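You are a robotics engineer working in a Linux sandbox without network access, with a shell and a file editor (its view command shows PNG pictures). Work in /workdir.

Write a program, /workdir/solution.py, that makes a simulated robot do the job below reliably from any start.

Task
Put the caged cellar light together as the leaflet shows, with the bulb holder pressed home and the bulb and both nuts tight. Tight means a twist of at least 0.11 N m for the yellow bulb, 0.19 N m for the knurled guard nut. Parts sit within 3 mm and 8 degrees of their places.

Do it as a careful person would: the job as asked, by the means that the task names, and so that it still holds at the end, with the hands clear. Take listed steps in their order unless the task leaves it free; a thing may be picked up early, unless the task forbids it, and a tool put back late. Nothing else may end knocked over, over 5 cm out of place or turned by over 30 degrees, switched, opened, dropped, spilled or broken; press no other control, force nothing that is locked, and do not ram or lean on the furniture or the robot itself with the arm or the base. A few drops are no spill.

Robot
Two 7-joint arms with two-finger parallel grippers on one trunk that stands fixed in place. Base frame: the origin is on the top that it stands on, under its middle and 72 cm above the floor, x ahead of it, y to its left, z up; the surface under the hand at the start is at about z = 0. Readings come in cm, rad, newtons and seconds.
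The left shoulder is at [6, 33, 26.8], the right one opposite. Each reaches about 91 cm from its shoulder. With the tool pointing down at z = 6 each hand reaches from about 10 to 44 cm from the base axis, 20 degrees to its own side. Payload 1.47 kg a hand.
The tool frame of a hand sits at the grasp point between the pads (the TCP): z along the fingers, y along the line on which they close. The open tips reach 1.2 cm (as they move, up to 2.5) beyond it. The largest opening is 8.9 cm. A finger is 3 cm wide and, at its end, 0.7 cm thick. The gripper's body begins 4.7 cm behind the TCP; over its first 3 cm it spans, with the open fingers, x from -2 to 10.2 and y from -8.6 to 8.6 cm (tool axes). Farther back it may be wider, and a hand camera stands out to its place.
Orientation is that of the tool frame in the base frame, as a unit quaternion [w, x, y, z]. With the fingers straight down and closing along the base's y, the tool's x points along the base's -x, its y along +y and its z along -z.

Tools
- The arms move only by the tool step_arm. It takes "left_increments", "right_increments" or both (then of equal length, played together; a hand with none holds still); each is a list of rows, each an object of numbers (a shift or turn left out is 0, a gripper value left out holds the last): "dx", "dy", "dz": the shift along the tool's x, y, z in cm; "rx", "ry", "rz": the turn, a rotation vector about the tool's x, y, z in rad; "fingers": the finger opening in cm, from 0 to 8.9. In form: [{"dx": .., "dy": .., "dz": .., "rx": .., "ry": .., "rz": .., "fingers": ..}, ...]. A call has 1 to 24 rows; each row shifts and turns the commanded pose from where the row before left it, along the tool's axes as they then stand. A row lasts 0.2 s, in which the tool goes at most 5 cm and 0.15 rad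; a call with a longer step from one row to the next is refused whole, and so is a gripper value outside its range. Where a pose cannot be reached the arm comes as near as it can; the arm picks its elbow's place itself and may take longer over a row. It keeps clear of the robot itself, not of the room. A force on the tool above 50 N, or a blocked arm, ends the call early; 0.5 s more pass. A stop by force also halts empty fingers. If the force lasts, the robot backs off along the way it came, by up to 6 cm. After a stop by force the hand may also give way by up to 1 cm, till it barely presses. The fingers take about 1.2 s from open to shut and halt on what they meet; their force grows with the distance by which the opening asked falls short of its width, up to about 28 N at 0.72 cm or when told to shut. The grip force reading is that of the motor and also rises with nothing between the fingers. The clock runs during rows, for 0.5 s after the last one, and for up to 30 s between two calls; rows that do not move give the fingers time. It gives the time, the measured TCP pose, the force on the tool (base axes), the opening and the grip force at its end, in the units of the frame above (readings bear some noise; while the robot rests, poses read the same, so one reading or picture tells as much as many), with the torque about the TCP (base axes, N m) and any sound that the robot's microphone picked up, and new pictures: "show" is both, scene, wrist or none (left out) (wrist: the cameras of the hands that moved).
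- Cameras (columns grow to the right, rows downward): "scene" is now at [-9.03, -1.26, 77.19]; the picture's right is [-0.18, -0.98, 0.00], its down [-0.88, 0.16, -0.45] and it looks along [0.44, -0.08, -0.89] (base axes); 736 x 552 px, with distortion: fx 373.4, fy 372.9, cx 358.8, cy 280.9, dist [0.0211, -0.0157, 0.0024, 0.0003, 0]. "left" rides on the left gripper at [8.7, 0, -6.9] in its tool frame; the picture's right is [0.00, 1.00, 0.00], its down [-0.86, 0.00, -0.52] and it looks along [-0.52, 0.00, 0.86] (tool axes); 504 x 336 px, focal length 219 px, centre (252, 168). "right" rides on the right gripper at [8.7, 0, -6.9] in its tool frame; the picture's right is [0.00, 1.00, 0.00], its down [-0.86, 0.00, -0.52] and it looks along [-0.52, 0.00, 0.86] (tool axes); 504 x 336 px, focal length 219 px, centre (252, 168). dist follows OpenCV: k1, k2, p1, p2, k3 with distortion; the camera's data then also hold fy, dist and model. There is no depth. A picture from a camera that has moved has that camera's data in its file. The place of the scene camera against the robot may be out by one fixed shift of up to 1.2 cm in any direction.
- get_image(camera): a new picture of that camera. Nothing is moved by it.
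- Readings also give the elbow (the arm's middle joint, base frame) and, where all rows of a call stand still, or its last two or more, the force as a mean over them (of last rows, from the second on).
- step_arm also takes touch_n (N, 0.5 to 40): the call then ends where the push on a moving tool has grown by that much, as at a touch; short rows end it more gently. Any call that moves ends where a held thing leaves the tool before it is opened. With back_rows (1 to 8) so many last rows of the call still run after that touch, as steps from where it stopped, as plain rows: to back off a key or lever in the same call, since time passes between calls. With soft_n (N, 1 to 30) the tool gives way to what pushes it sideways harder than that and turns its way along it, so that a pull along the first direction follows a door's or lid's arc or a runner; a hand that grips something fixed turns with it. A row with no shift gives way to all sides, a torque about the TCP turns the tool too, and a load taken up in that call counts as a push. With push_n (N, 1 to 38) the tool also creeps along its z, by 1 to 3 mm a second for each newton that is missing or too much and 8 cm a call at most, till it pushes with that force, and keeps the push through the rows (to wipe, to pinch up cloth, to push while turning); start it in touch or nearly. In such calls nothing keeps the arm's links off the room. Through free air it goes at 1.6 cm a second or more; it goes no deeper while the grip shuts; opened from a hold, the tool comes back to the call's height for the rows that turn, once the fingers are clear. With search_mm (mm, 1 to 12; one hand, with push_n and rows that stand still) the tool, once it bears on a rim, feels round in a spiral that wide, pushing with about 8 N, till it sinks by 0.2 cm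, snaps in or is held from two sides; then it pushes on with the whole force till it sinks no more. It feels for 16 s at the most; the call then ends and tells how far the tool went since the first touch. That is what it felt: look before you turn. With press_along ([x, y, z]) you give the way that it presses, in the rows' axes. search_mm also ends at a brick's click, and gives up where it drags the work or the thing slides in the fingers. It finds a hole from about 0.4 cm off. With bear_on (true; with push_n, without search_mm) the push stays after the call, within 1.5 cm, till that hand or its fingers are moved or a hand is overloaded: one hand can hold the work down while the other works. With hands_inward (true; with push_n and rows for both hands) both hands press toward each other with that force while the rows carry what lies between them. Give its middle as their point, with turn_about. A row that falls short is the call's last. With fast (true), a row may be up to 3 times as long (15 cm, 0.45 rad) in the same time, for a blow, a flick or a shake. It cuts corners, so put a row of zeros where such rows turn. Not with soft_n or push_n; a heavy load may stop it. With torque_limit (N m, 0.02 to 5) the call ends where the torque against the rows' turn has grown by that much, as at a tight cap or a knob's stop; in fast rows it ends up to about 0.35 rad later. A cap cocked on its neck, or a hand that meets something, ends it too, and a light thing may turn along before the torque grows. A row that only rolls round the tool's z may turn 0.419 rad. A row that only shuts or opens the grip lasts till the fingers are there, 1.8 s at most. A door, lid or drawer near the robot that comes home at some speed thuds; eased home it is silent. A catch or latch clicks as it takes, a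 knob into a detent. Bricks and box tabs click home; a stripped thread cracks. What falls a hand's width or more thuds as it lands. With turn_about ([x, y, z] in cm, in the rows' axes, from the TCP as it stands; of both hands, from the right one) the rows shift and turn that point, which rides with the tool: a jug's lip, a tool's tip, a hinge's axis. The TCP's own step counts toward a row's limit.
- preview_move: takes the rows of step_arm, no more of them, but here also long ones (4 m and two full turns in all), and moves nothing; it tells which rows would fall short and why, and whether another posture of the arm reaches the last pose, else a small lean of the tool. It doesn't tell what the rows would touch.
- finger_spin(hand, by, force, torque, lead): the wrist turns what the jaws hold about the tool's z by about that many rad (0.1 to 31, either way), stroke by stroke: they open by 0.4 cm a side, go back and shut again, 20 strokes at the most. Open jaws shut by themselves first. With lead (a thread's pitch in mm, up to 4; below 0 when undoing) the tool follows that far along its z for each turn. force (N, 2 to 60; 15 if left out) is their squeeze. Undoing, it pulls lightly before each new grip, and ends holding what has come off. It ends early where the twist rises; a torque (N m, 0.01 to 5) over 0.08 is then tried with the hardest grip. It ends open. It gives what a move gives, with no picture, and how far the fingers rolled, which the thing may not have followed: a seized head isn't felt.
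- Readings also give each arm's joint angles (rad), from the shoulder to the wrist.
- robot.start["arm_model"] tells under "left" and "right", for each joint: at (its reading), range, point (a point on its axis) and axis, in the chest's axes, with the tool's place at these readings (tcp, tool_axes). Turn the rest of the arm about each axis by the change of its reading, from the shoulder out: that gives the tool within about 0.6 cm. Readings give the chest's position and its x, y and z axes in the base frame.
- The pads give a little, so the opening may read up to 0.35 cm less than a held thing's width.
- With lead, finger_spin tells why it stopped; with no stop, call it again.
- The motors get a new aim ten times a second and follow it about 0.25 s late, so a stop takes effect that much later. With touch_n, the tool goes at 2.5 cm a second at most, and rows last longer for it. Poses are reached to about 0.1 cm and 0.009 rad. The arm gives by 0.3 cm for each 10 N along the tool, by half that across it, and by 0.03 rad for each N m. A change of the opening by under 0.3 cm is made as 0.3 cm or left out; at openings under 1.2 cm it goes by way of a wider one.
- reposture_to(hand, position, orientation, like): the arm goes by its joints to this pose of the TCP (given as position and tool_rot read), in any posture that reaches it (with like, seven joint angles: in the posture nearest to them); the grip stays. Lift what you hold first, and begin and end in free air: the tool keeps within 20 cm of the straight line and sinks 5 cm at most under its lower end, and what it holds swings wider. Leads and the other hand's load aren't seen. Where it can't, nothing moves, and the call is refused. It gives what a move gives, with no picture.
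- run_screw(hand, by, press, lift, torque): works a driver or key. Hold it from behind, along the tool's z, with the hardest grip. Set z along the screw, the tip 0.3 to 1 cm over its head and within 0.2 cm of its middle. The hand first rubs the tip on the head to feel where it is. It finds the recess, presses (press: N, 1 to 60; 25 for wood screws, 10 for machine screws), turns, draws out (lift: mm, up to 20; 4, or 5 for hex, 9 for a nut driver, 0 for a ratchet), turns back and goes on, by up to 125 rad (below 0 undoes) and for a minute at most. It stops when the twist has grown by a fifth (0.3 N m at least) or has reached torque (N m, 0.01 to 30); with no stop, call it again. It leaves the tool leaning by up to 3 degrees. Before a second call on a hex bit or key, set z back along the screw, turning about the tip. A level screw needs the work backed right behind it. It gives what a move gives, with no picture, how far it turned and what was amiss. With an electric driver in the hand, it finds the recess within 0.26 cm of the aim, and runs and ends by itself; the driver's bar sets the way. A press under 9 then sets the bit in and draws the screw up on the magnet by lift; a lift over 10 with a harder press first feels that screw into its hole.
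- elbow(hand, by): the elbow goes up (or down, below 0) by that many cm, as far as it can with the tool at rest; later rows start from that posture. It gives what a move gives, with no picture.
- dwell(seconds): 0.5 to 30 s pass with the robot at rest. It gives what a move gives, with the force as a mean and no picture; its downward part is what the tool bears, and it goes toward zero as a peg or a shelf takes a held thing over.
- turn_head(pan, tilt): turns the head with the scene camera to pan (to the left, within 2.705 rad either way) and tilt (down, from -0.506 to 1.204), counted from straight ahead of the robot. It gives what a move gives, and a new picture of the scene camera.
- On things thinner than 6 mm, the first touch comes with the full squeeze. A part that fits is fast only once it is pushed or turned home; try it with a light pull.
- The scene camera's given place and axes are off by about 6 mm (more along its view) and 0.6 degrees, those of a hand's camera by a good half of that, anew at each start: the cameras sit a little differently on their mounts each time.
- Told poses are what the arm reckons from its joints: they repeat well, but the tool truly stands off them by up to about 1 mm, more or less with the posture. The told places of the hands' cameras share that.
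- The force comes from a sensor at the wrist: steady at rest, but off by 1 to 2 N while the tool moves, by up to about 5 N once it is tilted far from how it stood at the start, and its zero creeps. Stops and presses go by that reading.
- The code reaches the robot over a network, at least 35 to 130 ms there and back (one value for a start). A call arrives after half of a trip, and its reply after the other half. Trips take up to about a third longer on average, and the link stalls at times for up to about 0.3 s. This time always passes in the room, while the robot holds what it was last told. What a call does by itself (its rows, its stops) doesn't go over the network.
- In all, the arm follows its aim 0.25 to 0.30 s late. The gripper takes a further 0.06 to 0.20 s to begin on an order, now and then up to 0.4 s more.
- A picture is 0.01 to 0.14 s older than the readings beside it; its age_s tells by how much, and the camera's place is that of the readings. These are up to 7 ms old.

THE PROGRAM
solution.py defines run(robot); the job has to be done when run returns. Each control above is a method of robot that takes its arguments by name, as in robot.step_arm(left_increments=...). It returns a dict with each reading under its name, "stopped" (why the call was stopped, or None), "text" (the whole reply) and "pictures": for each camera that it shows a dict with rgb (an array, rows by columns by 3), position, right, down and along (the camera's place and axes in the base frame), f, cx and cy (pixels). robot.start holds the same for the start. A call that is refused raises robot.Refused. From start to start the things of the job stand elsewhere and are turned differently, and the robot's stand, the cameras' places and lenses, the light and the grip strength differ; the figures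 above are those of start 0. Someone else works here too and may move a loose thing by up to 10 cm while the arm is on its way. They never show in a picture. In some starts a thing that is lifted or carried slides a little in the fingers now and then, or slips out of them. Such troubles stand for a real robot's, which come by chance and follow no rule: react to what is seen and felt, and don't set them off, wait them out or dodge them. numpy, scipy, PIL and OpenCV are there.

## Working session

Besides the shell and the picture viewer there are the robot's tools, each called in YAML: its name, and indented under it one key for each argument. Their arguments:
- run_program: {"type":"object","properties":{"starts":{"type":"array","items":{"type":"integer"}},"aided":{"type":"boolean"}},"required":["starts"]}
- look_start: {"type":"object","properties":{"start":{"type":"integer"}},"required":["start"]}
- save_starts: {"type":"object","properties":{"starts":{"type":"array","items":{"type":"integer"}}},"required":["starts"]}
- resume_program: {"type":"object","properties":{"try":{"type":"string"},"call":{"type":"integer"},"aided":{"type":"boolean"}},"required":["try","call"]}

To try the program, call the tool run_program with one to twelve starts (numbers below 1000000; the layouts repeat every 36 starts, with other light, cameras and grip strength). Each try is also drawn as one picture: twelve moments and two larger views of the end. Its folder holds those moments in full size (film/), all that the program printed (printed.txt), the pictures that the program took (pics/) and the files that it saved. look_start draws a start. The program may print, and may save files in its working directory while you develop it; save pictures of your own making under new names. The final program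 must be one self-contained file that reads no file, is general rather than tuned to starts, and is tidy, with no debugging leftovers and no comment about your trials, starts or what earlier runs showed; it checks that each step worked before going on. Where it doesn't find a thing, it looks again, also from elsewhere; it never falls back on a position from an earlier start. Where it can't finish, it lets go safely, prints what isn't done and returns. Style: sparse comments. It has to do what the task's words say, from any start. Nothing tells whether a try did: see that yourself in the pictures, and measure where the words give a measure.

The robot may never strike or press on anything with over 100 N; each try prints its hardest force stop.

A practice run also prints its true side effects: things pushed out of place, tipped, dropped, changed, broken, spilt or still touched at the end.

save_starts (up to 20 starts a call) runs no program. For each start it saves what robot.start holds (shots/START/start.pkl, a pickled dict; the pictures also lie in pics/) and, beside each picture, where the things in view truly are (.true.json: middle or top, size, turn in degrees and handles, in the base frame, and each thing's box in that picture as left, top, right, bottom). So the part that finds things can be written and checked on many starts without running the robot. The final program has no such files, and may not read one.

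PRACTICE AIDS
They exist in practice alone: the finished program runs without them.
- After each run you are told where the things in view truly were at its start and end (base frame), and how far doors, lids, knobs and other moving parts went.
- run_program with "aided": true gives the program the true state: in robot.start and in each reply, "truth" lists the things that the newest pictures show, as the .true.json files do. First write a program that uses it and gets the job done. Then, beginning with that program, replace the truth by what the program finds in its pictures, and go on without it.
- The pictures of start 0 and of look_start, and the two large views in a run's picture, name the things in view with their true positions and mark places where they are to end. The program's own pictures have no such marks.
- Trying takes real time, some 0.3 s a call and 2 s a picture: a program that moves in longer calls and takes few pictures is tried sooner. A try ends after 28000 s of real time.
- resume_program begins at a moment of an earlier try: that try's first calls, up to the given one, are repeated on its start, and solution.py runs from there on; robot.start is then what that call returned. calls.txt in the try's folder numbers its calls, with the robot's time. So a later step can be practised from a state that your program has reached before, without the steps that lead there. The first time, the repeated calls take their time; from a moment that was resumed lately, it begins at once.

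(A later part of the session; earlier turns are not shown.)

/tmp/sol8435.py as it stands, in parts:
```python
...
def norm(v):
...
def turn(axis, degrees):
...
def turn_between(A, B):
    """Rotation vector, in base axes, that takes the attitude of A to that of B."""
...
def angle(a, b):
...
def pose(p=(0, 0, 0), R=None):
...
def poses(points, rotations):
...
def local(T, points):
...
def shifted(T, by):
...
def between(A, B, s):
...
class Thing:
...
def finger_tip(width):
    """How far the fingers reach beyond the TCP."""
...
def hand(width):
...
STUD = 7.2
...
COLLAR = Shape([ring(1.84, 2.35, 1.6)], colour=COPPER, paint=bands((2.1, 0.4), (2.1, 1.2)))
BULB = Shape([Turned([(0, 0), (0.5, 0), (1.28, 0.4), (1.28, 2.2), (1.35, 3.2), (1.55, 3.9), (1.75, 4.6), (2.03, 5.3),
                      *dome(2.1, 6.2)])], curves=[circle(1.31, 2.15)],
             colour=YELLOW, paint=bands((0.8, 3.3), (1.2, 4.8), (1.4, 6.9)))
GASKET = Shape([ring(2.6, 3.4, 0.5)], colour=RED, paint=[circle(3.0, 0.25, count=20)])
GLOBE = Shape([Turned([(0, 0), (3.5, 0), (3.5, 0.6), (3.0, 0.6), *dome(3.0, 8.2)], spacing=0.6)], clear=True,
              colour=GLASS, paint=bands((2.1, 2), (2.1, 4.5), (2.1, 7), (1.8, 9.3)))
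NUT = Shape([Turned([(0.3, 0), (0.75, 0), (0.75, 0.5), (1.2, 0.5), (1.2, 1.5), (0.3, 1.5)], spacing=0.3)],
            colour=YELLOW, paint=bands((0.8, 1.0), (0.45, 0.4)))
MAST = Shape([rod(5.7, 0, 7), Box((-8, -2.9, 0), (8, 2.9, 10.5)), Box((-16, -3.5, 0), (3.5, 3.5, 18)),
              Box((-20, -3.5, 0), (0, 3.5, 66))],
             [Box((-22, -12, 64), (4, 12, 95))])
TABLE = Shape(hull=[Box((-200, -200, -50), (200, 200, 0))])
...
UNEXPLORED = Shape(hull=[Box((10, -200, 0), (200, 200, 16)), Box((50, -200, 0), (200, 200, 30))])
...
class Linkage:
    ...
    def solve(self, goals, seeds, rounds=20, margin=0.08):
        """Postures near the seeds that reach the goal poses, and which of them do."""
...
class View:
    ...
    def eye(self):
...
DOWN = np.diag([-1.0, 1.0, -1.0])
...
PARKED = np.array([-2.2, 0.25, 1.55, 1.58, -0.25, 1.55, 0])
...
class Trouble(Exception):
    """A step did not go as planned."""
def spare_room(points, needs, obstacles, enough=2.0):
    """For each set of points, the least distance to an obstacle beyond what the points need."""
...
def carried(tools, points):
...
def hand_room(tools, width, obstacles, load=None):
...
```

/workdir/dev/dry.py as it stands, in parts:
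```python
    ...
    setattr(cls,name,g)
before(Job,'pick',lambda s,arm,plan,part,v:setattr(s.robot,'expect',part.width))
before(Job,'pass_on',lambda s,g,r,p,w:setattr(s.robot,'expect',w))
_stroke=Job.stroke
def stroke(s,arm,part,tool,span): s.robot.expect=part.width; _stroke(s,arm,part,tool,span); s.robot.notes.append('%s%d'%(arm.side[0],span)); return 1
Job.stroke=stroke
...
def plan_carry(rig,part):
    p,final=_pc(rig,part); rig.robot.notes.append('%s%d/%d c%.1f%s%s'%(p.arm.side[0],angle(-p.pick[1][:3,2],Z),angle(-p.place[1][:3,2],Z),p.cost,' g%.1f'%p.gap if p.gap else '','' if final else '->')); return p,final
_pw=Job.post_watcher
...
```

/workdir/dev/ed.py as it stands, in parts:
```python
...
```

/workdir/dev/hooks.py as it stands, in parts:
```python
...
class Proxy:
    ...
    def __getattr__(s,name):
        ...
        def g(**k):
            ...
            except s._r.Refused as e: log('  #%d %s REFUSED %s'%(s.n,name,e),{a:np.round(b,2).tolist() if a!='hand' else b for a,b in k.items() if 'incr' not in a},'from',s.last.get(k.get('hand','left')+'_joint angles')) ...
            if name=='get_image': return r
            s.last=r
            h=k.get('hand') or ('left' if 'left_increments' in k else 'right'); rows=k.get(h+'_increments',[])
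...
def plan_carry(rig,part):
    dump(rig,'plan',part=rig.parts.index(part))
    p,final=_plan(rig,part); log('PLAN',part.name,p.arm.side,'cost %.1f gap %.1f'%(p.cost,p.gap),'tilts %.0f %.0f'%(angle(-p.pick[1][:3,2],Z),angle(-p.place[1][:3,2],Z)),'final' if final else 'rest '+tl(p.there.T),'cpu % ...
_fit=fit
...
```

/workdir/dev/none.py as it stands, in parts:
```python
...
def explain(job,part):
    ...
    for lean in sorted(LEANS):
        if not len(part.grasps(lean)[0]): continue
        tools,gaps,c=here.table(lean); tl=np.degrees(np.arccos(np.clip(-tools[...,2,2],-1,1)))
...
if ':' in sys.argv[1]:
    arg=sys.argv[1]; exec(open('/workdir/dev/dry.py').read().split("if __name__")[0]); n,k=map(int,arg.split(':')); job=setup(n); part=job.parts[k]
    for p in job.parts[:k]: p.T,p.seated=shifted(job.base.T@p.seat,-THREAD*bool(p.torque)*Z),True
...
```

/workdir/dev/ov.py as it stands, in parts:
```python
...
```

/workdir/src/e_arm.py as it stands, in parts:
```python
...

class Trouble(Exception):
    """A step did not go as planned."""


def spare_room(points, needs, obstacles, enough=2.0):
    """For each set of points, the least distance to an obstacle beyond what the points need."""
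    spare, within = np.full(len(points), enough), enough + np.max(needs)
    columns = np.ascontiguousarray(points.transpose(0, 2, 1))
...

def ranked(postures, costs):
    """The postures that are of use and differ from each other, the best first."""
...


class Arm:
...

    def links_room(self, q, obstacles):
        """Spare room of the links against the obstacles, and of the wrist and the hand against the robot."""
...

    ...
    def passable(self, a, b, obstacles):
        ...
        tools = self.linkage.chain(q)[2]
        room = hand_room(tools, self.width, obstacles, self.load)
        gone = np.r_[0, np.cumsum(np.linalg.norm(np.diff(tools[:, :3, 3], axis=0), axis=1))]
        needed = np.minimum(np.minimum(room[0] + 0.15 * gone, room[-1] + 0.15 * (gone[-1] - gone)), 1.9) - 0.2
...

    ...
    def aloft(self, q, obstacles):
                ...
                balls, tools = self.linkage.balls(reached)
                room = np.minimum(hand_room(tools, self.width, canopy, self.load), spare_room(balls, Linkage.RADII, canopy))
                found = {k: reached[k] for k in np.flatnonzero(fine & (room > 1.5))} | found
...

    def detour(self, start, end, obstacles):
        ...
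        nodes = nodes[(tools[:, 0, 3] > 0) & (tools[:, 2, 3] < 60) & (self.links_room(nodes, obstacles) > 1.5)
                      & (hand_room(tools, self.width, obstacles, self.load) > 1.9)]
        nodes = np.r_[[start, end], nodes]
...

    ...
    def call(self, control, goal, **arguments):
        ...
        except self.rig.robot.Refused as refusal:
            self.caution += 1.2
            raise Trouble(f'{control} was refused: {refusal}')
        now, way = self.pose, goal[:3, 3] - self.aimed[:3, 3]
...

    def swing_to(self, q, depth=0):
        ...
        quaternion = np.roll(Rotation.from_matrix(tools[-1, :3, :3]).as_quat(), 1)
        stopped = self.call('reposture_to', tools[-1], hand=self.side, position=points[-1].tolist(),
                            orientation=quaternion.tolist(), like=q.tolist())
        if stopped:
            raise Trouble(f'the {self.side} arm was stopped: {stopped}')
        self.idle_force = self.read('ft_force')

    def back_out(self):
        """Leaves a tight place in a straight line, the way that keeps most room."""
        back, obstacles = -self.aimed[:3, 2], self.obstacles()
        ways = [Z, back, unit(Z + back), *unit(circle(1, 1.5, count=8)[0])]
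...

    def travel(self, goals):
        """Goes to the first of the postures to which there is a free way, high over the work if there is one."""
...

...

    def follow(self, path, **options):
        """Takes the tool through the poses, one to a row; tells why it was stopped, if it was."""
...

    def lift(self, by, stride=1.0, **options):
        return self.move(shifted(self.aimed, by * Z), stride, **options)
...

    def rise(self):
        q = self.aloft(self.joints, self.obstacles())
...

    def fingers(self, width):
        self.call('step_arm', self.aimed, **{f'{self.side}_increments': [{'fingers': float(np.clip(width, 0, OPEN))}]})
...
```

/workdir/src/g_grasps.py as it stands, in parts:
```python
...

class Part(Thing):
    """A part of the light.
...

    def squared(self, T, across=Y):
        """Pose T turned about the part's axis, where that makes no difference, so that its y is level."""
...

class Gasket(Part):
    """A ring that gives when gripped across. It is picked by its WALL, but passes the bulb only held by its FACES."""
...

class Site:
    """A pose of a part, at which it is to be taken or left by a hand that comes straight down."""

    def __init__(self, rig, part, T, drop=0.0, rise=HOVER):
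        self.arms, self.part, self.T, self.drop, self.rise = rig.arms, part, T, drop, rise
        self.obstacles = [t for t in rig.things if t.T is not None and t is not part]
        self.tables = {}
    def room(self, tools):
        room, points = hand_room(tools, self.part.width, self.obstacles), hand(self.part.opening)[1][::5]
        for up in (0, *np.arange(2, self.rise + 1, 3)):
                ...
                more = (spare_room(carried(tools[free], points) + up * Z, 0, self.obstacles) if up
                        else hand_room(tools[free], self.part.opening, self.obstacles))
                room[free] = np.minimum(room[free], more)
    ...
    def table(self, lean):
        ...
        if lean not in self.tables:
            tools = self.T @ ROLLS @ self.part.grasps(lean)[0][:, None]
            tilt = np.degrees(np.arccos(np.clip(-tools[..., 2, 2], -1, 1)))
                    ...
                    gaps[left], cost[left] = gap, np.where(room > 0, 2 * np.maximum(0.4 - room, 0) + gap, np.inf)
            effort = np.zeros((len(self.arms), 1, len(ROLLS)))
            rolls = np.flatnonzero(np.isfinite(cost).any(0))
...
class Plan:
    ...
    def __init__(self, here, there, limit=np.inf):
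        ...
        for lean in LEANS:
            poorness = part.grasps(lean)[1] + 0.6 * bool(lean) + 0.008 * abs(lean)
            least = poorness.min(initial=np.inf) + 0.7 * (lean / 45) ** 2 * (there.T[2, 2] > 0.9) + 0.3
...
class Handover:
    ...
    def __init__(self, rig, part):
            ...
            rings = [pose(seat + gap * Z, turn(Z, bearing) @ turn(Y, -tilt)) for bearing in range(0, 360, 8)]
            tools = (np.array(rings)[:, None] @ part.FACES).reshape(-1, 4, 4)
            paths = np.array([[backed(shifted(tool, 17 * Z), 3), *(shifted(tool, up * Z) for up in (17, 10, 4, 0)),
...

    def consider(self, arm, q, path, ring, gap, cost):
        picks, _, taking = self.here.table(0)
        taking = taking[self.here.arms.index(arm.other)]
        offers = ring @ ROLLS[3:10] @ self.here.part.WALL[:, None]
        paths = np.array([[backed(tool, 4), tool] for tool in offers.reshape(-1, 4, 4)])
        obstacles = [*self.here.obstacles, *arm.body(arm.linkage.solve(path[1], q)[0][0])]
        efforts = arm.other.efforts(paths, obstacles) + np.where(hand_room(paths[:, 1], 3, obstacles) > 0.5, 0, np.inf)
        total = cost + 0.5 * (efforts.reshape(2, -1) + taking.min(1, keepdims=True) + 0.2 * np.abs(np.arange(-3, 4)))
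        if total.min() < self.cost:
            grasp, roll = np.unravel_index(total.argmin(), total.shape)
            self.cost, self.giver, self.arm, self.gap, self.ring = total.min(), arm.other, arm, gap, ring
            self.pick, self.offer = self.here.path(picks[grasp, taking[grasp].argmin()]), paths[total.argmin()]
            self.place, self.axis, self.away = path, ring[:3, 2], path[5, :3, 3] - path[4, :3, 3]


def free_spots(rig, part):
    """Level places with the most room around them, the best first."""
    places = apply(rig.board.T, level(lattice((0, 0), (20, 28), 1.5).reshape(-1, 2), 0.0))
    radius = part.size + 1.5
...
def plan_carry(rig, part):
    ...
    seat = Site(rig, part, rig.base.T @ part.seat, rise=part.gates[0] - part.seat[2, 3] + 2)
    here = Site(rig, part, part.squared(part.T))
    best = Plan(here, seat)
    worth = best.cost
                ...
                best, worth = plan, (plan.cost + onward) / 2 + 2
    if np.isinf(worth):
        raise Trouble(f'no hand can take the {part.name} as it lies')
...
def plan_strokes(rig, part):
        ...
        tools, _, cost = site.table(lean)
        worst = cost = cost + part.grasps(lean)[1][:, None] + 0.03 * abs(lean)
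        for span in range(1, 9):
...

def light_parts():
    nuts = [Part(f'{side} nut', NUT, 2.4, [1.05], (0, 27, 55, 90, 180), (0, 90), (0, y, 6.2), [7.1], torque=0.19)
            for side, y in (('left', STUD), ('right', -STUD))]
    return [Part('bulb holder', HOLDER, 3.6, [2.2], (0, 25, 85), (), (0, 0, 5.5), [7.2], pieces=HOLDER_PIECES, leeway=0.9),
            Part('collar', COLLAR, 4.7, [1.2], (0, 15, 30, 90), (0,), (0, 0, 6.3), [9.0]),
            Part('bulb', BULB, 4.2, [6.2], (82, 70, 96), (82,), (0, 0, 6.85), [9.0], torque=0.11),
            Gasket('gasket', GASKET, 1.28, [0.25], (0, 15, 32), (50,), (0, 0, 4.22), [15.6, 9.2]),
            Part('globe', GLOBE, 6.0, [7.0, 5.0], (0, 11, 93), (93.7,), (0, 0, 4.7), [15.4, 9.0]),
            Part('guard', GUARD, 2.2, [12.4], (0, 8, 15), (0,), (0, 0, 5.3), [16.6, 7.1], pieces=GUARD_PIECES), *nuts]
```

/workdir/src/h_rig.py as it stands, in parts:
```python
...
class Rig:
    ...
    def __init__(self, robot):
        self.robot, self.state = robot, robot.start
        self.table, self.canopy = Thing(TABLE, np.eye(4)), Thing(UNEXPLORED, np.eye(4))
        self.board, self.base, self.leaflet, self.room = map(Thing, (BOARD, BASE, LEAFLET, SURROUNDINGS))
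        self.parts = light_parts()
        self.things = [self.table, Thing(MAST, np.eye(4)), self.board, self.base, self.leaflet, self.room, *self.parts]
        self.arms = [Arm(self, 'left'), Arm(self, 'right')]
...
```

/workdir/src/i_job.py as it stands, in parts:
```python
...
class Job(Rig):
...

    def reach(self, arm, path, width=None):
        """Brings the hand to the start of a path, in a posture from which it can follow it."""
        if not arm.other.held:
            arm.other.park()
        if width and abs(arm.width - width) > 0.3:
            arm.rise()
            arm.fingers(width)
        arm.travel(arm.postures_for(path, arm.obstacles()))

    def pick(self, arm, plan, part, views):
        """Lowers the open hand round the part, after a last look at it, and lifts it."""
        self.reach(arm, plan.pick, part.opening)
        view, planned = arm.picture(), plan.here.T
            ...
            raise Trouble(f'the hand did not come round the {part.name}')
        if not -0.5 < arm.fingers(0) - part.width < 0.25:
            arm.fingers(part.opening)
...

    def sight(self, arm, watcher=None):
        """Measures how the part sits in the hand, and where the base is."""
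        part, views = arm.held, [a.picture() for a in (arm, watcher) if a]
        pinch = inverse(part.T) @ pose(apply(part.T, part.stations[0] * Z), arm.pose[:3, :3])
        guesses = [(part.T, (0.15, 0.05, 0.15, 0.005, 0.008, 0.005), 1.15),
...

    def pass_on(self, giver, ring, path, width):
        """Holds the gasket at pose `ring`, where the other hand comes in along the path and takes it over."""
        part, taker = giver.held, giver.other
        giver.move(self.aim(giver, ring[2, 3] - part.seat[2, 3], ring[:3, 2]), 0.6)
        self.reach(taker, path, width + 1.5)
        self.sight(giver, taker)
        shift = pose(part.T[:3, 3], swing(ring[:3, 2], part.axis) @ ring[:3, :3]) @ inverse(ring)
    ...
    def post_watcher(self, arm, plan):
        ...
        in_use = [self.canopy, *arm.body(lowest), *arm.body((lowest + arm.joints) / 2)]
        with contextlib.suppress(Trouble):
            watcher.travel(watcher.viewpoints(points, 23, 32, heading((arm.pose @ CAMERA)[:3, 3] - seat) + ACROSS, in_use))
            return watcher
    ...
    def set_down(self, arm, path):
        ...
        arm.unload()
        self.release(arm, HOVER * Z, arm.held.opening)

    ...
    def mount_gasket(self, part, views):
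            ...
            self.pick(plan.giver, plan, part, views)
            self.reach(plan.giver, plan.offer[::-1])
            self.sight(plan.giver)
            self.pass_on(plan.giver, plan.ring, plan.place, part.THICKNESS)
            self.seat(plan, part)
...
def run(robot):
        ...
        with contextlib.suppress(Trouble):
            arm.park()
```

```bash
cd /workdir; cat > /tmp/e.py <<'EOF'
exec(open('/workdir/dev/ed.py').read())
# ---- holds
cut(G,"class Part(Thing):","    def squared(self",'''class Hold:
    """A way to grip a shape, `width` wide, at one of the `stations` on its axis: from the sides or `endwise`."""

    def __init__(self, shape, width, stations, endwise=False):
        self.shape, self.width, self.opening, self.stations = shape, width, width + 1.6, stations
        self.R = turn(X, 90 * endwise)

    @functools.cache
    def grasps(self, lean):
        """Tool poses in the shape's frame that lean so against its axis, and how poor a grasp each is."""
        R = self.R @ turn(Y, lean) @ DOWN
        station, depth, aside = np.array([(s, *pinch) for s in self.stations for pinch in PINCHES]).T
        tools = poses(np.outer(station, Z) - np.c_[aside, 0 * aside, finger_tip(self.width) - depth] @ R.T, R)
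        poorness = (1.2 * np.maximum(1.2 - depth, 0) + 0.1 * np.abs(depth - 1.6) + 0.7 * np.abs(aside)
                    + 0.4 * (station != self.stations[0]))
        fits = hand_room(tools, self.width + 0.5, [Thing(self.shape, np.eye(4))]) > -0.02
        return tools[fits], poorness[fits]


class GasketHold(Hold):
    """The gasket gives when gripped across. It is picked by its WALL, but passes the bulb only held by its FACES."""
    THICKNESS = 0.5
    WALL = np.array([pose((0, 2.76, finger_tip(1.3)), DOWN @ turn(Z, a)) for a in (0, 180)])
    FACES = np.array([pose((2.75 + finger_tip(0.5), 0, 0.25), np.c_[Y, -Z, -X] @ turn(Z, a)) for a in (0, 180)])

    def grasps(self, lean):
        return self.WALL, np.zeros(len(self.WALL))


class Part(Thing):
    """A part of the light.

    It is mounted by the first of its `holds`; others serve to get it out of a tight place. It lies about at one
    of the `tilts` and may be put down at one of the `rests`. It goes to its `seat` on the base, and is lined up
    at each of the heights in `gates`. One that comes in `pieces`, a round core and a key, has to be turned the
    right way too.
    """

    def __init__(self, name, holds, tilts, rests, seat, gates, pieces=None, leeway=0.25, torque=0.0):
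        super().__init__(holds[0].shape)
        self.name, self.holds, self.hold, self.tilts, self.rests = name, holds, holds[0], tilts, rests
        self.seat, self.gates, self.leeway, self.torque = pose(seat), gates, leeway, torque
        self.core, self.key = pieces or (self.shape, None)
        self.size = np.linalg.norm(self.core.skin - self.core.middle, axis=1).max()
        self.seated, self.done, self.left_at = False, False, None

''')
cut(G,"class Gasket(Part):","class Site:","")
sub(G,'''    def __init__(self, rig, part, T, drop=0.0, rise=HOVER):
        self.arms, self.part, self.T, self.drop, self.rise = rig.arms, part, T, drop, rise
''','''    def __init__(self, rig, part, T, hold=None, drop=0.0, rise=HOVER):
        self.arms, self.part, self.T, self.hold, self.drop, self.rise = rig.arms, part, T, hold or part.hold, drop, rise
''')
sub(G,"hand_room(tools, self.part.width, self.obstacles), hand(self.part.opening)[1][::5]","hand_room(tools, self.hold.width, self.obstacles), hand(self.hold.opening)[1][::5]")
sub(G,"hand_room(tools[free], self.part.opening, self.obstacles))","hand_room(tools[free], self.hold.opening, self.obstacles))")
sub(G,"ROLLS @ self.part.grasps(lean)[0][:, None]","ROLLS @ self.hold.grasps(lean)[0][:, None]")
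sub(G,"poorness = part.grasps(lean)[1] + 0.6","poorness = here.hold.grasps(lean)[1] + 0.6")
sub(G,"tools = (np.array(rings)[:, None] @ part.FACES)","tools = (np.array(rings)[:, None] @ GasketHold.FACES)")
sub(G,"cost + part.grasps(lean)[1][:, None]","cost + part.hold.grasps(lean)[1][:, None]")
cut(G,"    def consider(self","def free_spots",'''    def consider(self, arm, q, path, ring, gap, cost):
        picks, _, taking = self.here.table(0)
        taking = taking[self.here.arms.index(arm.other)]
        offers = ring @ ROLLS[3:10] @ GasketHold.WALL[:, None]
        paths = np.array([[backed(tool, 4), tool] for tool in offers.reshape(-1, 4, 4)])
        obstacles = [*self.here.obstacles, *arm.body(q), *arm.body(arm.linkage.solve(path[1], q)[0][0])]
        postures, costs = arm.other.postures(paths, obstacles)
        efforts = costs.min(1) + np.where(hand_room(paths[:, 1], 3, obstacles) > 0.5, 0, np.inf)
        total = cost + 0.5 * (efforts.reshape(2, -1) + taking.min(1, keepdims=True) + 0.2 * np.abs(np.arange(-3, 4)))
        if total.min() < self.cost:
            best, grasp = total.argmin(), total.min(1).argmin()
            self.cost, self.giver, self.arm, self.gap, self.ring = total.min(), arm.other, arm, gap, ring
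            self.pick, self.offer = self.here.path(picks[grasp, taking[grasp].argmin()]), paths[best]
            self.place, self.axis, self.away = path, ring[:3, 2], path[5, :3, 3] - path[4, :3, 3]
            self.postures = {arm: q, arm.other: postures[best, costs[best].argmin()]}


''')
cut(G,"    here = Site(rig, part, part.squared(part.T))\n    best","    if np.isinf(worth):",'''    heres = [Site(rig, part, part.squared(part.T), hold) for hold in part.holds]
    best = Plan(heres[0], seat)
    worth = best.cost
    rests = ((spot, turn(Z, yaw) @ turn(Y, tilt)) for spot in free_spots(rig, part) for tilt in part.rests
             for yaw in ((90, 270, 0, 180, 45, 225, 135, 315) if tilt or part.key else (0,)))
    for k, (spot, R) in enumerate(rests):
        if worth < 7 + 0.7 * k:
            break
        T = pose(spot - (part.shape.skin @ R[2]).min() * Z - R @ part.shape.middle * (1, 1, 0), R)
        onward = Plan(Site(rig, part, T), seat, 8).cost
        for rank, here in enumerate(heres if onward < 8 else []):
            rest = onward / 2 + 2 + rank
            plan = Plan(here, Site(rig, part, T, here.hold, 1.2 * (part.shape is NUT)), 2 * (worth - rest))
            if plan.cost / 2 + rest < worth:
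                best, worth = plan, plan.cost / 2 + rest
''')
cut(G,"def light_parts():",None,'''def light_parts():
    nut_holds = [Hold(NUT, 2.4, [1.05, 0.6]), Hold(NUT, 1.5, [0.75], endwise=True)]
    return [Part('bulb holder', [Hold(HOLDER, 3.6, [2.2])], (0, 25, 85), (), (0, 0, 5.5), [7.2], HOLDER_PIECES, leeway=0.9),
            Part('collar', [Hold(COLLAR, 4.7, [1.2])], (0, 15, 30, 90), (0,), (0, 0, 6.3), [9.0]),
            Part('bulb', [Hold(BULB, 4.2, [6.2]), Hold(BULB, 2.56, [1.5])], (82, 70, 96), (82,), (0, 0, 6.85), [9.0],
                 torque=0.11),
            Part('gasket', [GasketHold(GASKET, 1.28, [0.25])], (0, 15, 32), (), (0, 0, 4.22), [15.6, 9.2]),
            Part('globe', [Hold(GLOBE, 6.0, [7.0, 5.0])], (0, 11, 93), (93.7,), (0, 0, 4.7), [15.4, 9.0]),
            Part('guard', [Hold(GUARD, 2.2, [12.4])], (0, 8, 15, 95), (0,), (0, 0, 5.3), [16.6, 7.1], GUARD_PIECES),
            *(Part(f'{side} nut', nut_holds, (0, 27, 55, 90, 180), (0, 90), (0, y, 6.2), [7.1], torque=0.19)
              for side, y in (('left', STUD), ('right', -STUD)))]
''')
t=open(I).read()
a=t.index("    def pick("); b=t.index("    def sight(")
t=t[:a]+t[a:b].replace("part.opening","hold.opening").replace("part.width","hold.width").replace("        self.reach(arm, plan.pick, hold.opening)","        hold = plan.here.hold\n        self.reach(arm, plan.pick, hold.opening)")+t[b:]
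t=t.replace("part.opening","part.hold.opening").replace("part.width","part.hold.width").replace("part.stations[0]","part.hold.stations[0]").replace("arm.held.opening","arm.span + 1.6")
open(I,'w').write(t)
# ---- hand-over
cut(I,"    def reach(self","    def pick(",'''    def reach(self, arm, path, width=None):
        """Brings the hand to the start of a path, in a posture from which it can follow it."""
        arm.other.park()
        if width:
            arm.open_aloft(width)
        arm.travel(arm.postures_for(path, arm.obstacles()))

''')
sub(I,'''    def pass_on(self, giver, ring, path, width):
        """Holds the gasket at pose `ring`, where the other hand comes in along the path and takes it over."""
        part, taker = giver.held, giver.other
''','''    def pass_on(self, giver, plan, path, width):
        """Holds the gasket out, where the other hand comes in along the path and takes it over."""
        part, taker, ring = giver.held, giver.other, plan.ring
''')
sub(I,"        self.reach(taker, path, width + 1.5)\n","        taker.open_aloft(width + 1.5)\n        taker.travel([plan.postures[taker], *taker.postures_for(path, taker.obstacles())])\n")
sub(I,"            self.reach(plan.giver, plan.offer[::-1])\n","            plan.giver.travel([plan.postures[plan.giver]])\n")
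sub(I,"self.pass_on(plan.giver, plan.ring, plan.place, part.THICKNESS)","self.pass_on(plan.giver, plan, plan.place, GasketHold.THICKNESS)")
sub(I,"self.pass_on(plan.arm, plan.ring, plan.offer, part.hold.width)","self.pass_on(plan.arm, plan, plan.offer, part.hold.width)")
cut(E,"    def rise(self):","    def fingers(",'''    def open_aloft(self, width):
        if abs(self.width - width) > 0.3:
            q = self.aloft(self.joints, self.obstacles())
            if q is not None and np.abs(q - self.joints).max() > 0.01:
                self.swing_to(q)
            self.fingers(width)

''')
# ---- refusals
sub(E,'''class Trouble(Exception):
    """A step did not go as planned."""
''','''class Trouble(Exception):
    """A step did not go as planned."""


class Refusal(Trouble):
    """The robot would not make a move."""
''')
sub(E,'''            self.caution += 1.2
            raise Trouble(f'{control} was refused: {refusal}')''','''            raise Refusal(f'{control} was refused: {refusal}')''')
sub(E,'''        stopped = self.call('reposture_to', tools[-1], hand=self.side, position=points[-1].tolist(),
                            orientation=quaternion.tolist(), like=q.tolist())
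''','''        try:
            stopped = self.call('reposture_to', tools[-1], hand=self.side, position=points[-1].tolist(),
                                orientation=quaternion.tolist(), like=q.tolist())
        except Refusal:
            if 'fall short' in self.rig.robot.preview_move(**self.rows(tools[1:]))['text']:
                self.caution = min(self.caution + 1.2, 3.0)
                raise
            stopped = self.follow([step for a, b in zip(tools, tools[1:]) for step in steps(a, b, 2.0)], touch_n=15)
''')
cut(E,"    def follow(self","    def lift(",'''    def rows(self, path):
        stops = [self.aimed, *path]
        rows = [np.r_[local(a, b[:3, 3]), turn_between(a, b) @ a[:3, :3]].round(6) for a, b in zip(stops, stops[1:])]
        return {f'{self.side}_increments': [dict(zip(('dx', 'dy', 'dz', 'rx', 'ry', 'rz'), row.tolist())) for row in rows]}

    def follow(self, path, **options):
        """Takes the tool through the poses, one to a row; tells why it was stopped, if it was."""
        for k in range(0, len(path), 24):
            stopped = self.call('step_arm', path[k:k + 24][-1], **self.rows(path[k:k + 24]), **options)
            if stopped:
                return stopped

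    def move(self, goal, stride=2.0, **options):
        return self.follow(steps(self.aimed, goal, stride), **options)

''')
sub(E,"def ranked(postures",'''def steps(start, goal, stride):
    count = int(max(norm(goal[:3, 3] - start[:3, 3]) / stride, norm(turn_between(start, goal)) / 0.1)) + 1
    return [between(start, goal, (k + 1) / count) for k in range(count)]


def ranked(postures''')
sub(E,"    def links_room(self",'''    def tool_room(self, tools, obstacles):
        """Spare room of the hand and of its load, which keeps farther off the robot than off other things."""
        room = hand_room(tools, self.width, obstacles, self.load)
        if not self.held:
            return room
        robot = [self.rig.mast, *(arm.linkage.column for arm in self.rig.arms)]
        return np.minimum(room, spare_room(carried(tools, self.load[::3]), 2.2 + self.caution, robot))

    def links_room(self''')
sub(E,"        room = hand_room(tools, self.width, obstacles, self.load)\n        gone","        room = self.tool_room(tools, obstacles)\n        gone")
sub(E,"room = np.minimum(hand_room(tools, self.width, canopy, self.load), spare_room(balls","room = np.minimum(self.tool_room(tools, canopy), spare_room(balls")
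sub(E,"& (hand_room(tools, self.width, obstacles, self.load) > 1.9)]","& (self.tool_room(tools, obstacles) > 1.9)]")
sub(H,"self.table, self.canopy = Thing(TABLE, np.eye(4)), Thing(UNEXPLORED, np.eye(4))","self.table, self.mast, self.canopy = (Thing(shape, np.eye(4)) for shape in (TABLE, MAST, UNEXPLORED))")
sub(H,"[self.table, Thing(MAST, np.eye(4)), self.board","[self.table, self.mast, self.board")
# ---- dev
DR='/workdir/dev/dry.py'
sub(DR,"setattr(s.robot,'expect',part.width))","setattr(s.robot,'expect',plan.here.hold.width))")
sub(DR,"s.robot.expect=part.width;","s.robot.expect=part.hold.width;")
sub(DR,"'' if final else '->'))","'' if final else '->%d'%part.holds.index(p.here.hold)))")
sub(HK,"            if name=='get_image': return r\n","            if name=='preview_move': log('PREVIEW',r['text'][:200])\n            if name in('get_image','preview_move'): return r\n")
sub(HK,"'final' if final else 'rest '+tl(p.there.T)","'final' if final else 'hold %d rest '%part.holds.index(p.here.hold)+tl(p.there.T)")
t=open('/workdir/dev/none.py').read().replace("part.grasps(lean)","part.hold.grasps(lean)"); open('/workdir/dev/none.py','w').write(t)
EOF
python /tmp/e.py; grep -n "rise()\|\.width\b" src/i_job.py src/g_grasps.py src/h_rig.py | cut -c1-150; export OMP_NUM_THREADS=1 OPENBLAS_NUM_THREADS=1; (python dev/dry.py 9:7 24:67 12:3 13:3 > /tmp/d1.txt 2>&1 &); python dev/dry.py 21:3 22:4 4:2 7:2 17:2 0:4 11:4 2>&1 | cut -c1-400; sleep 20; cat /tmp/d1.txt
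```

```text
src/i_job.py:34:        if not -0.5 < arm.fingers(0) - hold.width < 0.25:
src/i_job.py:202:        if abs(arm.fingers(0) - part.hold.width) > 0.4:
src/i_job.py:213:        arm.fingers(part.hold.width + 0.8)
src/i_job.py:272:                    self.pass_on(plan.arm, plan, plan.offer, part.hold.width)
src/g_grasps.py:16:        self.shape, self.width, self.opening, self.stations = shape, width, width + 1.6, stations
src/g_grasps.py:24:        tools = poses(np.outer(station, Z) - np.c_[aside, 0 * aside, finger_tip(self.width) - depth] @ R.T, R)
src/g_grasps.py:27:        fits = hand_room(tools, self.width + 0.5, [Thing(self.shape, np.eye(4))]) > -0.02
src/g_grasps.py:76:        room, points = hand_room(tools, self.hold.width, self.obstacles), hand(self.hold.opening)[1][::5]
21 ga[det3 w28,46,91 detX(2s)*12 norouter1(2s)*6 norouter0(2s)*6 !right noway 27s] t89 n48 p16 cpu28
22 gl[r38/38 c6.3->0 det2 l26/71 c4.2 w26,36,104 28s] t119 n68 p18 cpu28
4 bu[r25/61 c6.5 low*2 w33,24,60 det1 r120 12s] t78 n43 p13 cpu12
7 bu[r25/61 c6.5 w28,36,80 r120 11s] t80 n43 p13 cpu11
17 bu[l37/45 c3.6 w28,36,95 l120 13s] t84 n47 p13 cpu13
0 gl[l15/3 c3.0->0 r35/61 c3.6 det1*2 w26,36,115 30s] t121 n68 p18 cpu31
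11 gl[r52/44 c4.2 det2*2 w30,34,90 16s] t65 n38 p13 cpu16
9 ri[r30/0 c4.2->1 r44/44 c6.1 w27,34,164 l90 det2 40s] t130 n78 p18 cpu41
```

```bash
cd /workdir; export OMP_NUM_THREADS=1 OPENBLAS_NUM_THREADS=1; python dev/why.py 21:3 1 | cut -c1-200; cat /tmp/d1.txt
```

```text
FAIL right True [ 1.73 -0.71 -1.3   2.17 -0.1   1.4   1.31] [-2.2   0.25  1.55  1.58 -0.25  1.55  1.31] None w 2.6799999999999997 ['mount_gasket', 'seat', 'park', 'travel']
other [ 0.93  0.81  0.95  1.92 -1.58  2.15  1.03] [ 23.81 -12.65  17.19]
up [ 1.73 -0.71 -1.3   2.17 -0.1   1.4   1.31] [ 37.71 -16.49  24.41] hand 2.0 table links 3.5 links self 4.0
up [ 1.73 -0.71 -1.3   2.17 -0.1   1.4   1.31] [ 37.71 -16.49  24.41] hand 2.0 table links 3.5 links self 4.0
up [ 1.73 -0.71 -1.3   2.17 -0.1   1.4   1.31] [ 37.71 -16.49  24.41] hand 2.0 table links 3.5 links self 4.0
mid [ 1.73 -0.71 -1.3   2.17 -0.1   1.4   1.31] [ 37.71 -16.49  24.41] hand 2.0 table links 3.5 links self 4.0
mid [ 1.24 -0.59 -0.95  2.1  -0.12  1.42  1.31] [ 42.25 -24.48  31.95] hand 2.0 table links 0.6 links self 4.0
mid [ 0.75 -0.47 -0.59  2.02 -0.14  1.44  1.31] [ 43.99 -30.94  36.89] hand 2.0 table links -1.8 links self 4.0
mid [ 0.26 -0.35 -0.23  1.95 -0.16  1.46  1.31] [ 45.25 -36.14  38.65] hand 2.0 table links -2.6 links self 4.0
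mid [-0.23 -0.23  0.12  1.87 -0.18  1.48  1.31] [ 46.59 -41.5   37.66] hand 2.0 table links -1.4 links self 4.0
mid [-0.73 -0.11  0.48  1.8  -0.19  1.49  1.31] [ 47.23 -47.76  35.26] hand 2.0 table links 0.1 hand self 4.0
mid [-1.22  0.01  0.84  1.73 -0.21  1.51  1.31] [ 46.38 -54.68  33.32] hand 2.0 table links 0.8 hand self 4.0
mid [-1.71  0.13  1.19  1.65 -0.23  1.53  1.31] [ 43.65 -61.89  33.67] hand 2.0 table links 2.6 hand self 4.0
mid [-2.2   0.25  1.55  1.58 -0.25  1.55  1.31] [ 38.36 -68.96  37.56] hand 2.0 table links 3.5 canopy self 4.0
down [-2.2   0.25  1.55  1.58 -0.25  1.55  1.31] [ 38.36 -68.96  37.56] hand 2.0 table links 4.0 table self 4.0
down [-2.2   0.25  1.55  1.58 -0.25  1.55  1.31] [ 38.36 -68.96  37.56] hand 2.0 table links 4.0 table self 4.0
down [-2.2   0.25  1.55  1.58 -0.25  1.55  1.31] [ 38.36 -68.96  37.56] hand 2.0 table links 4.0 table self 4.0
9 ri[r30/0 c4.2->1 r44/44 c6.1 w27,34,164 l90 det2 40s] t130 n78 p18 cpu41
```

```bash
cd /workdir; cat > /tmp/e.py <<'EOF'
exec(open('/workdir/dev/ed.py').read())
cut(E,"    def travel(self","    def rows(self",'''    def go(self, goals):
        """Goes to the first of the postures to which there is a free way, high over the work if there is one."""
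        for high, goal in itertools.product((True, False), goals[:3]):
            route = self.route(goal, high)
            if route:
                for last, stop in zip([self.joints, *route], route):
                    if np.abs(stop - last).max() > 0.01:
                        self.swing_to(stop)
                return True

    def travel(self, goals):
        for attempt in range(3 * bool(goals)):
            if attempt:
                self.back_out()
            if self.go(goals):
                return
        raise Trouble(f'the {self.side} arm finds no free way')

    @property
    def parking(self):
        return [np.r_[PARKED[:6], self.joints[6].clip(-2.6, 2.6)]]

    def park(self):
        """Takes the arm out of the way if it can; where the other one blocks it, that goes first."""
        with contextlib.suppress(Trouble):
            if np.abs(self.joints - PARKED)[:6].max() > 0.25 and not self.go(self.parking):
                if not self.other.held:
                    self.other.go(self.other.parking)
                self.travel([*self.parking, PARKED])

''')
sub(I,'''        with contextlib.suppress(Trouble):
            arm.park()''','''        arm.park()''')
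EOF
python /tmp/e.py; export OMP_NUM_THREADS=1 OPENBLAS_NUM_THREADS=1; python dev/dry.py 21:3 | cut -c1-300;  cat /tmp/d1.txt
```

```text
21 ga[det3 w28,46,91 detX(2s)*2 norouter1(2s) norouter0(2s) det2 8s] t90 n51 p16 cpu8
9 ri[r30/0 c4.2->1 r44/44 c6.1 w27,34,164 l90 det2 40s] t130 n78 p18 cpu41
```

```bash
cd /workdir; pkill -f dry.py; export OMP_NUM_THREADS=1 OPENBLAS_NUM_THREADS=1; python dev/none.py 24:6 | grep -v "handfree 0 "; python - <<'EOF'
import sys; sys.path.insert(0,'/workdir/src')
from i_job import *
np.set_printoptions(precision=2,suppress=True,linewidth=200)
h=Hold(NUT,2.4,[1.05,0.6]); T=pose((0,0,1.5),turn(X,180))
for lean in (90,120,135,150,165,180):
    tools,p=h.grasps(lean); w=T@tools
    print(lean,hand_room(w,2.4,[Thing(TABLE,np.eye(4))]))
EOF
```

```text
left nut [39.38 -1.31  1.5 ] axis [-0.  0. -1.] tilt 180
 lean -150 grasps 26 handfree 10 pick L 1.2 R 1.3 seat L inf R inf
 lean 150 grasps 26 handfree 3 pick L 1.4 R 1.4 seat L inf R inf
 spots [array([32.28, 16.39,  1.2 ]), array([20.28, 13.37,  1.2 ]), array([ 24.86, -27.12,   1.2 ])]
90 [-11.35 -11.35 -11.35 -11.35 -11.35 -10.85 -11.85 -10.85 -11.85 -10.45 -12.25 -10.45 -12.25 -10.9  -10.9  -10.9  -10.9  -10.9  -10.4  -11.4  -10.4  -11.4  -10.   -11.8  -10.   -11.8 ]
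120 [-6.58 -6.23 -6.03 -5.88 -5.76 -5.6  -6.46 -5.45 -6.31 -5.1  -6.66 -4.98 -6.54 -6.13 -5.78 -5.58 -5.43 -5.31 -5.15 -6.01 -5.   -5.86 -4.65 -6.21 -4.53 -6.09]
135 [-3.47 -2.97 -2.69 -2.48 -2.3  -2.34 -3.04 -2.12 -2.83 -1.84 -3.11 -1.66 -2.94 -3.02 -2.52 -2.24 -2.03 -1.85 -1.89 -2.59 -1.67 -2.38 -1.39 -2.66 -1.21 -2.49]
150 [-1.7  -1.09 -0.75 -1.09 -0.88 -1.1  -1.   -0.84 -0.74 -0.64 -0.94 -0.43 -0.72 -1.25 -0.64 -0.9  -0.64 -0.43 -0.65 -0.55 -0.39 -0.89 -0.19 -1.09  0.02 -0.88]
165 [-1.78 -1.1  -0.71 -0.81 -0.57 -0.58 -0.84 -0.68 -0.55 -0.58 -0.66 -0.34 -0.8  -1.33 -0.65 -0.65 -0.36 -0.12 -0.52 -0.78 -0.23 -0.49 -0.13 -0.59  0.11 -0.35]
180 [-1.85 -1.15 -0.75 -0.45 -0.2  -0.75 -0.75 -0.45 -0.45 -0.45 -0.45 -0.2  -0.2  -1.4  -0.7  -0.3   0.    0.25 -0.3  -0.3   0.    0.    0.    0.    0.25  0.25]
```

```bash
cd /workdir; cat > /tmp/e.py <<'EOF'
exec(open('/workdir/dev/ed.py').read())
cut(G,"            tools = self.T @ ROLLS @ self.hold","            effort = np.zeros(",'''            tools = shifted(self.T, self.drop * Z) @ ROLLS @ self.hold.grasps(lean)[0][:, None]
            tilt = np.degrees(np.arccos(np.clip(-tools[..., 2, 2], -1, 1)))
            room = np.zeros(tilt.shape)
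            if (tilt < 95).any():
                room[tilt < 95] = self.room(tools[tilt < 95])
            lower = np.clip(room - 0.1, 0, self.drop)
            tools[..., 2, 3] -= lower
            gaps = self.drop - lower
            cost = np.where(room > 0, 2 * np.maximum(0.4 - room + lower, 0) + gaps, np.inf)
''')
sub(G,"[1.05, 0.6]","[1.05, 0.5]")
EOF
python /tmp/e.py; export OMP_NUM_THREADS=1 OPENBLAS_NUM_THREADS=1; python dev/none.py 24:6 | grep -v "handfree 0 "; timeout 300 python dev/dry.py -p 24:6 | cut -c1-200 | head -32
```

```text
left nut [39.38 -1.31  1.5 ] axis [-0.  0. -1.] tilt 180
 lean -150 grasps 26 handfree 10 pick L 1.0 R 1.1 seat L inf R inf
 lean -135 grasps 26 handfree 5 pick L 1.6 R 1.6 seat L inf R inf
 lean 150 grasps 26 handfree 3 pick L 1.2 R 1.2 seat L inf R inf
 spots [array([32.28, 16.39,  1.2 ]), array([20.28, 13.37,  1.2 ]), array([ 24.86, -27.12,   1.2 ])]
24 le[l45/45 c8.2 g1.1->0 r60/30 c4.7 det1*3 w27,34,95 r90 37s] t134 n79 p18 cpu38
Sat Dec 26 17:17:36 2026    /tmp/prof

         4268182 function calls (4267594 primitive calls) in 38.018 seconds

   Ordered by: cumulative time
   List reduced from 519 to 42 due to restriction <42>

   ncalls  tottime  percall  cumtime  percall filename:lineno(function)
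        1    0.000    0.000   38.018   38.018 {built-in method builtins.exec}
        1    0.000    0.000   38.018   38.018 <string>:1(<module>)
        1    0.000    0.000   38.018   38.018 dry.py:95(dry)
        1    0.000    0.000   37.332   37.332 sol8592.py:2048(complete)
        2    0.000    0.000   27.637   13.819 sol8592.py:2016(mount)
      472    0.058    0.000   25.764    0.055 sol8592.py:1438(table)
     3807    2.296    0.001   25.557    0.007 sol8592.py:841(spare_room)
      677    0.076    0.000   24.496    0.036 sol8592.py:858(hand_room)
        2    0.000    0.000   24.269   12.135 dry.py:66(plan_carry)
        2    0.001    0.000   24.269   12.134 sol8592.py:1546(plan_carry)
       17    0.011    0.001   24.239    1.426 sol8592.py:1466(__init__)
    13591    2.294    0.000   21.592    0.002 sol8592.py:304(distance)
      157    0.022    0.000   21.118    0.135 sol8592.py:1428(room)
    10271    0.106    0.000   10.194    0.001 sol8592.py:266(distance)
    31745    6.069    0.000   10.169    0.000 sol8592.py:133(box_distance)
        9    0.100    0.011    8.021    0.891 sol8592.py:1191(viewpoints)
      282    0.049    0.000    7.743    0.027 sol8592.py:967(postures)
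        8    0.001    0.000    7.701    0.963 sol8592.py:1652(look)
    18154    0.057    0.000    6.846    0.000 sol8592.py:157(distance)
    78441    5.904    0.000    6.132    0.000 sol8592.py:86(local)
        2    0.000    0.000    5.903    2.952 sol8592.py:1740(locate)
      729    1.543    0.002    5.664    0.008 sol8592.py:547(solve)
      178    0.001    0.000    4.454    0.025 sol8592.py:991(efforts)
```

```bash
cd /workdir; export OMP_NUM_THREADS=1 OPENBLAS_NUM_THREADS=1; cat > dev/replan.py <<'EOF'
import sys,time; sys.path.insert(0,'/workdir/dev')
from undump import *
for f in sys.argv[1:]:
    job,d=undump(f); part=job.parts[d['part']]; t=time.process_time()
    try:
        p,final=plan_carry(job,part); print(f,part.name,p.arm.side,'cost %.1f gap %.1f'%(p.cost,p.gap),'tilts %.0f %.0f'%(angle(-p.pick[1][:3,2],Z),angle(-p.place[1][:3,2],Z)),final,part.holds.index(p.here.hold),p.there.T[:3,3],'%.0fs'%(time.process_time()-t))
    except Trouble as e: print(f,e,'%.0fs'%(time.process_time()-t))
EOF
(python dev/dry.py 12:3 13:3 5:67 9:7 > /tmp/d1.txt 2>&1 &); python dev/replan.py runs/044_start4/dump_plan_1{29,41,55}.pkl runs/044_start7/dump_plan_1{23,35}.pkl runs/044_start3/dump_plan_389.pkl; cat /tmp/d1.txt
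```

```text
runs/044_start4/dump_plan_129.pkl no hand can take the bulb as it lies 19s
runs/044_start4/dump_plan_141.pkl bulb right cost 6.8 gap 0.0 tilts 17 72 True 0 [ 31.48 -20.77   6.87] 1s
runs/044_start4/dump_plan_155.pkl bulb right cost 5.1 gap 0.0 tilts 18 10 False 1 [50.67  1.93  1.2 ] 2s
runs/044_start7/dump_plan_123.pkl bulb right cost 6.0 gap 0.0 tilts 10 10 False 1 [11.8  20.09  1.2 ] 6s
runs/044_start7/dump_plan_135.pkl bulb left cost 7.4 gap 0.0 tilts 17 72 True 0 [ 31.11 -11.09   6.87] 4s
runs/044_start3/dump_plan_389.pkl left nut right cost 7.8 gap 0.0 tilts 54 54 True 0 [31.66  1.05  6.2 ] 12s
```

```bash
cd /workdir; grep "LOCATED bulb \[\|search bulb" runs/044_start4/log.txt | cut -c1-120; python dev/ov.py 044_start4 9 11 12; cat /tmp/d1.txt
```

```text
search bulb holder (26, 37) [ 36.27 -35.98   3.28] tilt 0.5 yaw 0.1 0.52
search bulb (26, 37) [ 33.16 -50.91   2.5 ] tilt 82.2 yaw 118.7 0.48
search bulb holder 2 [ 36.27 -35.93   3.28] tilt 1.1 yaw 0.1 0.52
search bulb 2 [ 33.51 -50.79   2.  ] tilt 79.9 yaw 120.0 0.48
LOCATED bulb [ 33.51 -50.77   1.94] tilt 79.1 yaw 119.0 like 0.48 o010 cpu 57
search bulb 2 [ 33.26 -50.92   2.3 ] tilt 81.7 yaw 105.1 0.47
LOCATED bulb [ 33.26 -50.92   2.3 ] tilt 81.7 yaw 105.3 like 0.47 o011 cpu 79
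search bulb 2 [ 33.29 -50.92   2.36] tilt 82.2 yaw 120.0 0.53
LOCATED bulb [ 33.29 -50.92   2.38] tilt 82.4 yaw 120.1 like 0.53 o012 cpu 85
```

View /tmp/m.png

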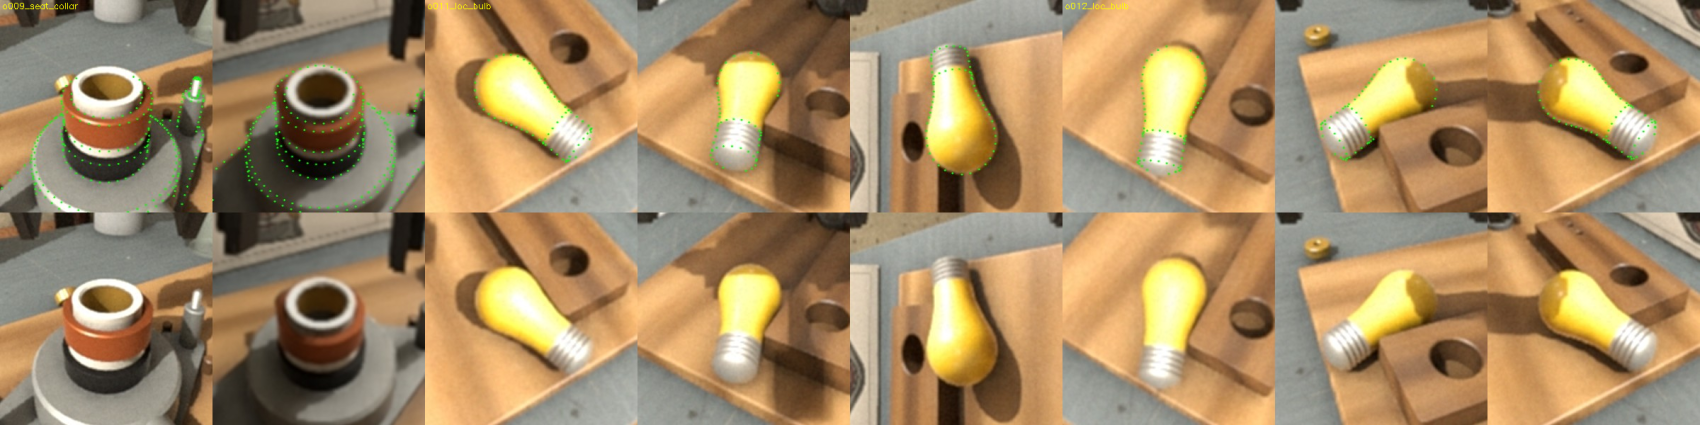

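```bash
cd /workdir; sleep 60; cat /tmp/d1.txt; ps aux | grep dry.py | head -3
```

```text
12 ga[det1*4 detX(2s)*21 noroutel1(2s)*10 detX*3 noroutel0(2s)*12 !left noway*2 noroutel1(1s)*2 w28,46,51 56s] t225 n114 p27 cpu57
13 ga[det4 w33,54,115 detX(2s)*2 norouter1(2s) detX norouter0(1s) noroutel1(2s) det1 low 9s] t89 n51 p16 cpu10
5 le[r13/61 c4.8 w23,34,135 r90 10s] ri[l14/14 c4.3 det1*2 w32,34,19 l90 12s] t156 n95 p26 cpu22
9 ri[r30/0 c4.7 g0.1->1 r44/44 c5.9 w27,34,164 l90 det2 27s] t131 n78 p18 cpu27
agent     8655  0.0  0.0   4320  2648 ?        S    17:19   0:00 grep dry.py
```

```bash
cd /workdir; export OMP_NUM_THREADS=1 OPENBLAS_NUM_THREADS=1; python dev/why.py 12:3 1 | cut -c1-200
```

```text
FAIL left True [-2.2   0.25  1.55  1.58 -0.25  1.55 -0.73] [ 1.05  0.78  0.98  1.69 -1.32  2.4   1.05] None w 2.0 ['mount_gasket', 'g', 'pass_on', 'travel', 'go']
other [-1.78  0.28  2.71  2.22 -0.06  1.3   1.79] [28.47 -3.92 24.96]
up [-2.2   0.25  1.55  1.58 -0.25  1.55 -0.73] [38.32 68.97 37.55] hand 2.0 table links 4.0 table self 4.0
up [-2.2   0.25  1.55  1.58 -0.25  1.55 -0.73] [38.32 68.97 37.55] hand 2.0 table links 4.0 table self 4.0
up [-2.2   0.25  1.55  1.58 -0.25  1.55 -0.73] [38.32 68.97 37.55] hand 2.0 table links 4.0 table self 4.0
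mid [-2.2   0.25  1.55  1.58 -0.25  1.55 -0.73] [38.32 68.97 37.55] hand 2.0 table links 3.5 canopy self 4.0
mid [-1.79  0.32  1.48  1.59 -0.38  1.66 -0.51] [44.7  59.03 34.67] hand 2.0 table links 3.5 canopy self 4.0
mid [-1.39  0.38  1.41  1.61 -0.52  1.76 -0.29] [48.54 48.43 31.96] hand -0.0 room links 3.7 canopy self 4.0
mid [-0.98  0.45  1.34  1.62 -0.65  1.87 -0.06] [50.02 37.56 29.54] hand -1.7 room links 4.0 table self 4.0
mid [-0.57  0.52  1.26  1.64 -0.78  1.98  0.16] [49.21 26.65 27.53] hand 2.0 table links 4.0 table self 4.0
mid [-0.17  0.58  1.19  1.65 -0.92  2.08  0.38] [45.98 15.89 26.  ] hand 2.0 table links 2.1 links self 4.0
mid [ 0.24  0.65  1.12  1.66 -1.05  2.19  0.61] [40.06  5.68 24.97] hand -1.2 hand links -8.8 links self 4.0
mid [ 0.64  0.72  1.05  1.68 -1.19  2.3   0.83] [31.09 -3.27 24.42] hand -1.8 hand links -2.2 links self 3.0
mid [ 1.05  0.78  0.98  1.69 -1.32  2.4   1.05] [19.02 -9.75 24.25] hand 1.0 links links 0.8 mast self 3.2
down [ 1.05  0.78  0.98  1.69 -1.32  2.4   1.05] [19.02 -9.75 24.25] hand 1.0 links links 0.8 mast self 3.2
down [ 1.05  0.78  0.98  1.69 -1.32  2.4   1.05] [19.02 -9.75 24.25] hand 1.0 links links 0.8 mast self 3.2
down [ 1.05  0.78  0.98  1.69 -1.32  2.4   1.05] [19.02 -9.75 24.25] hand 1.0 links links 0.8 mast self 3.2
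```

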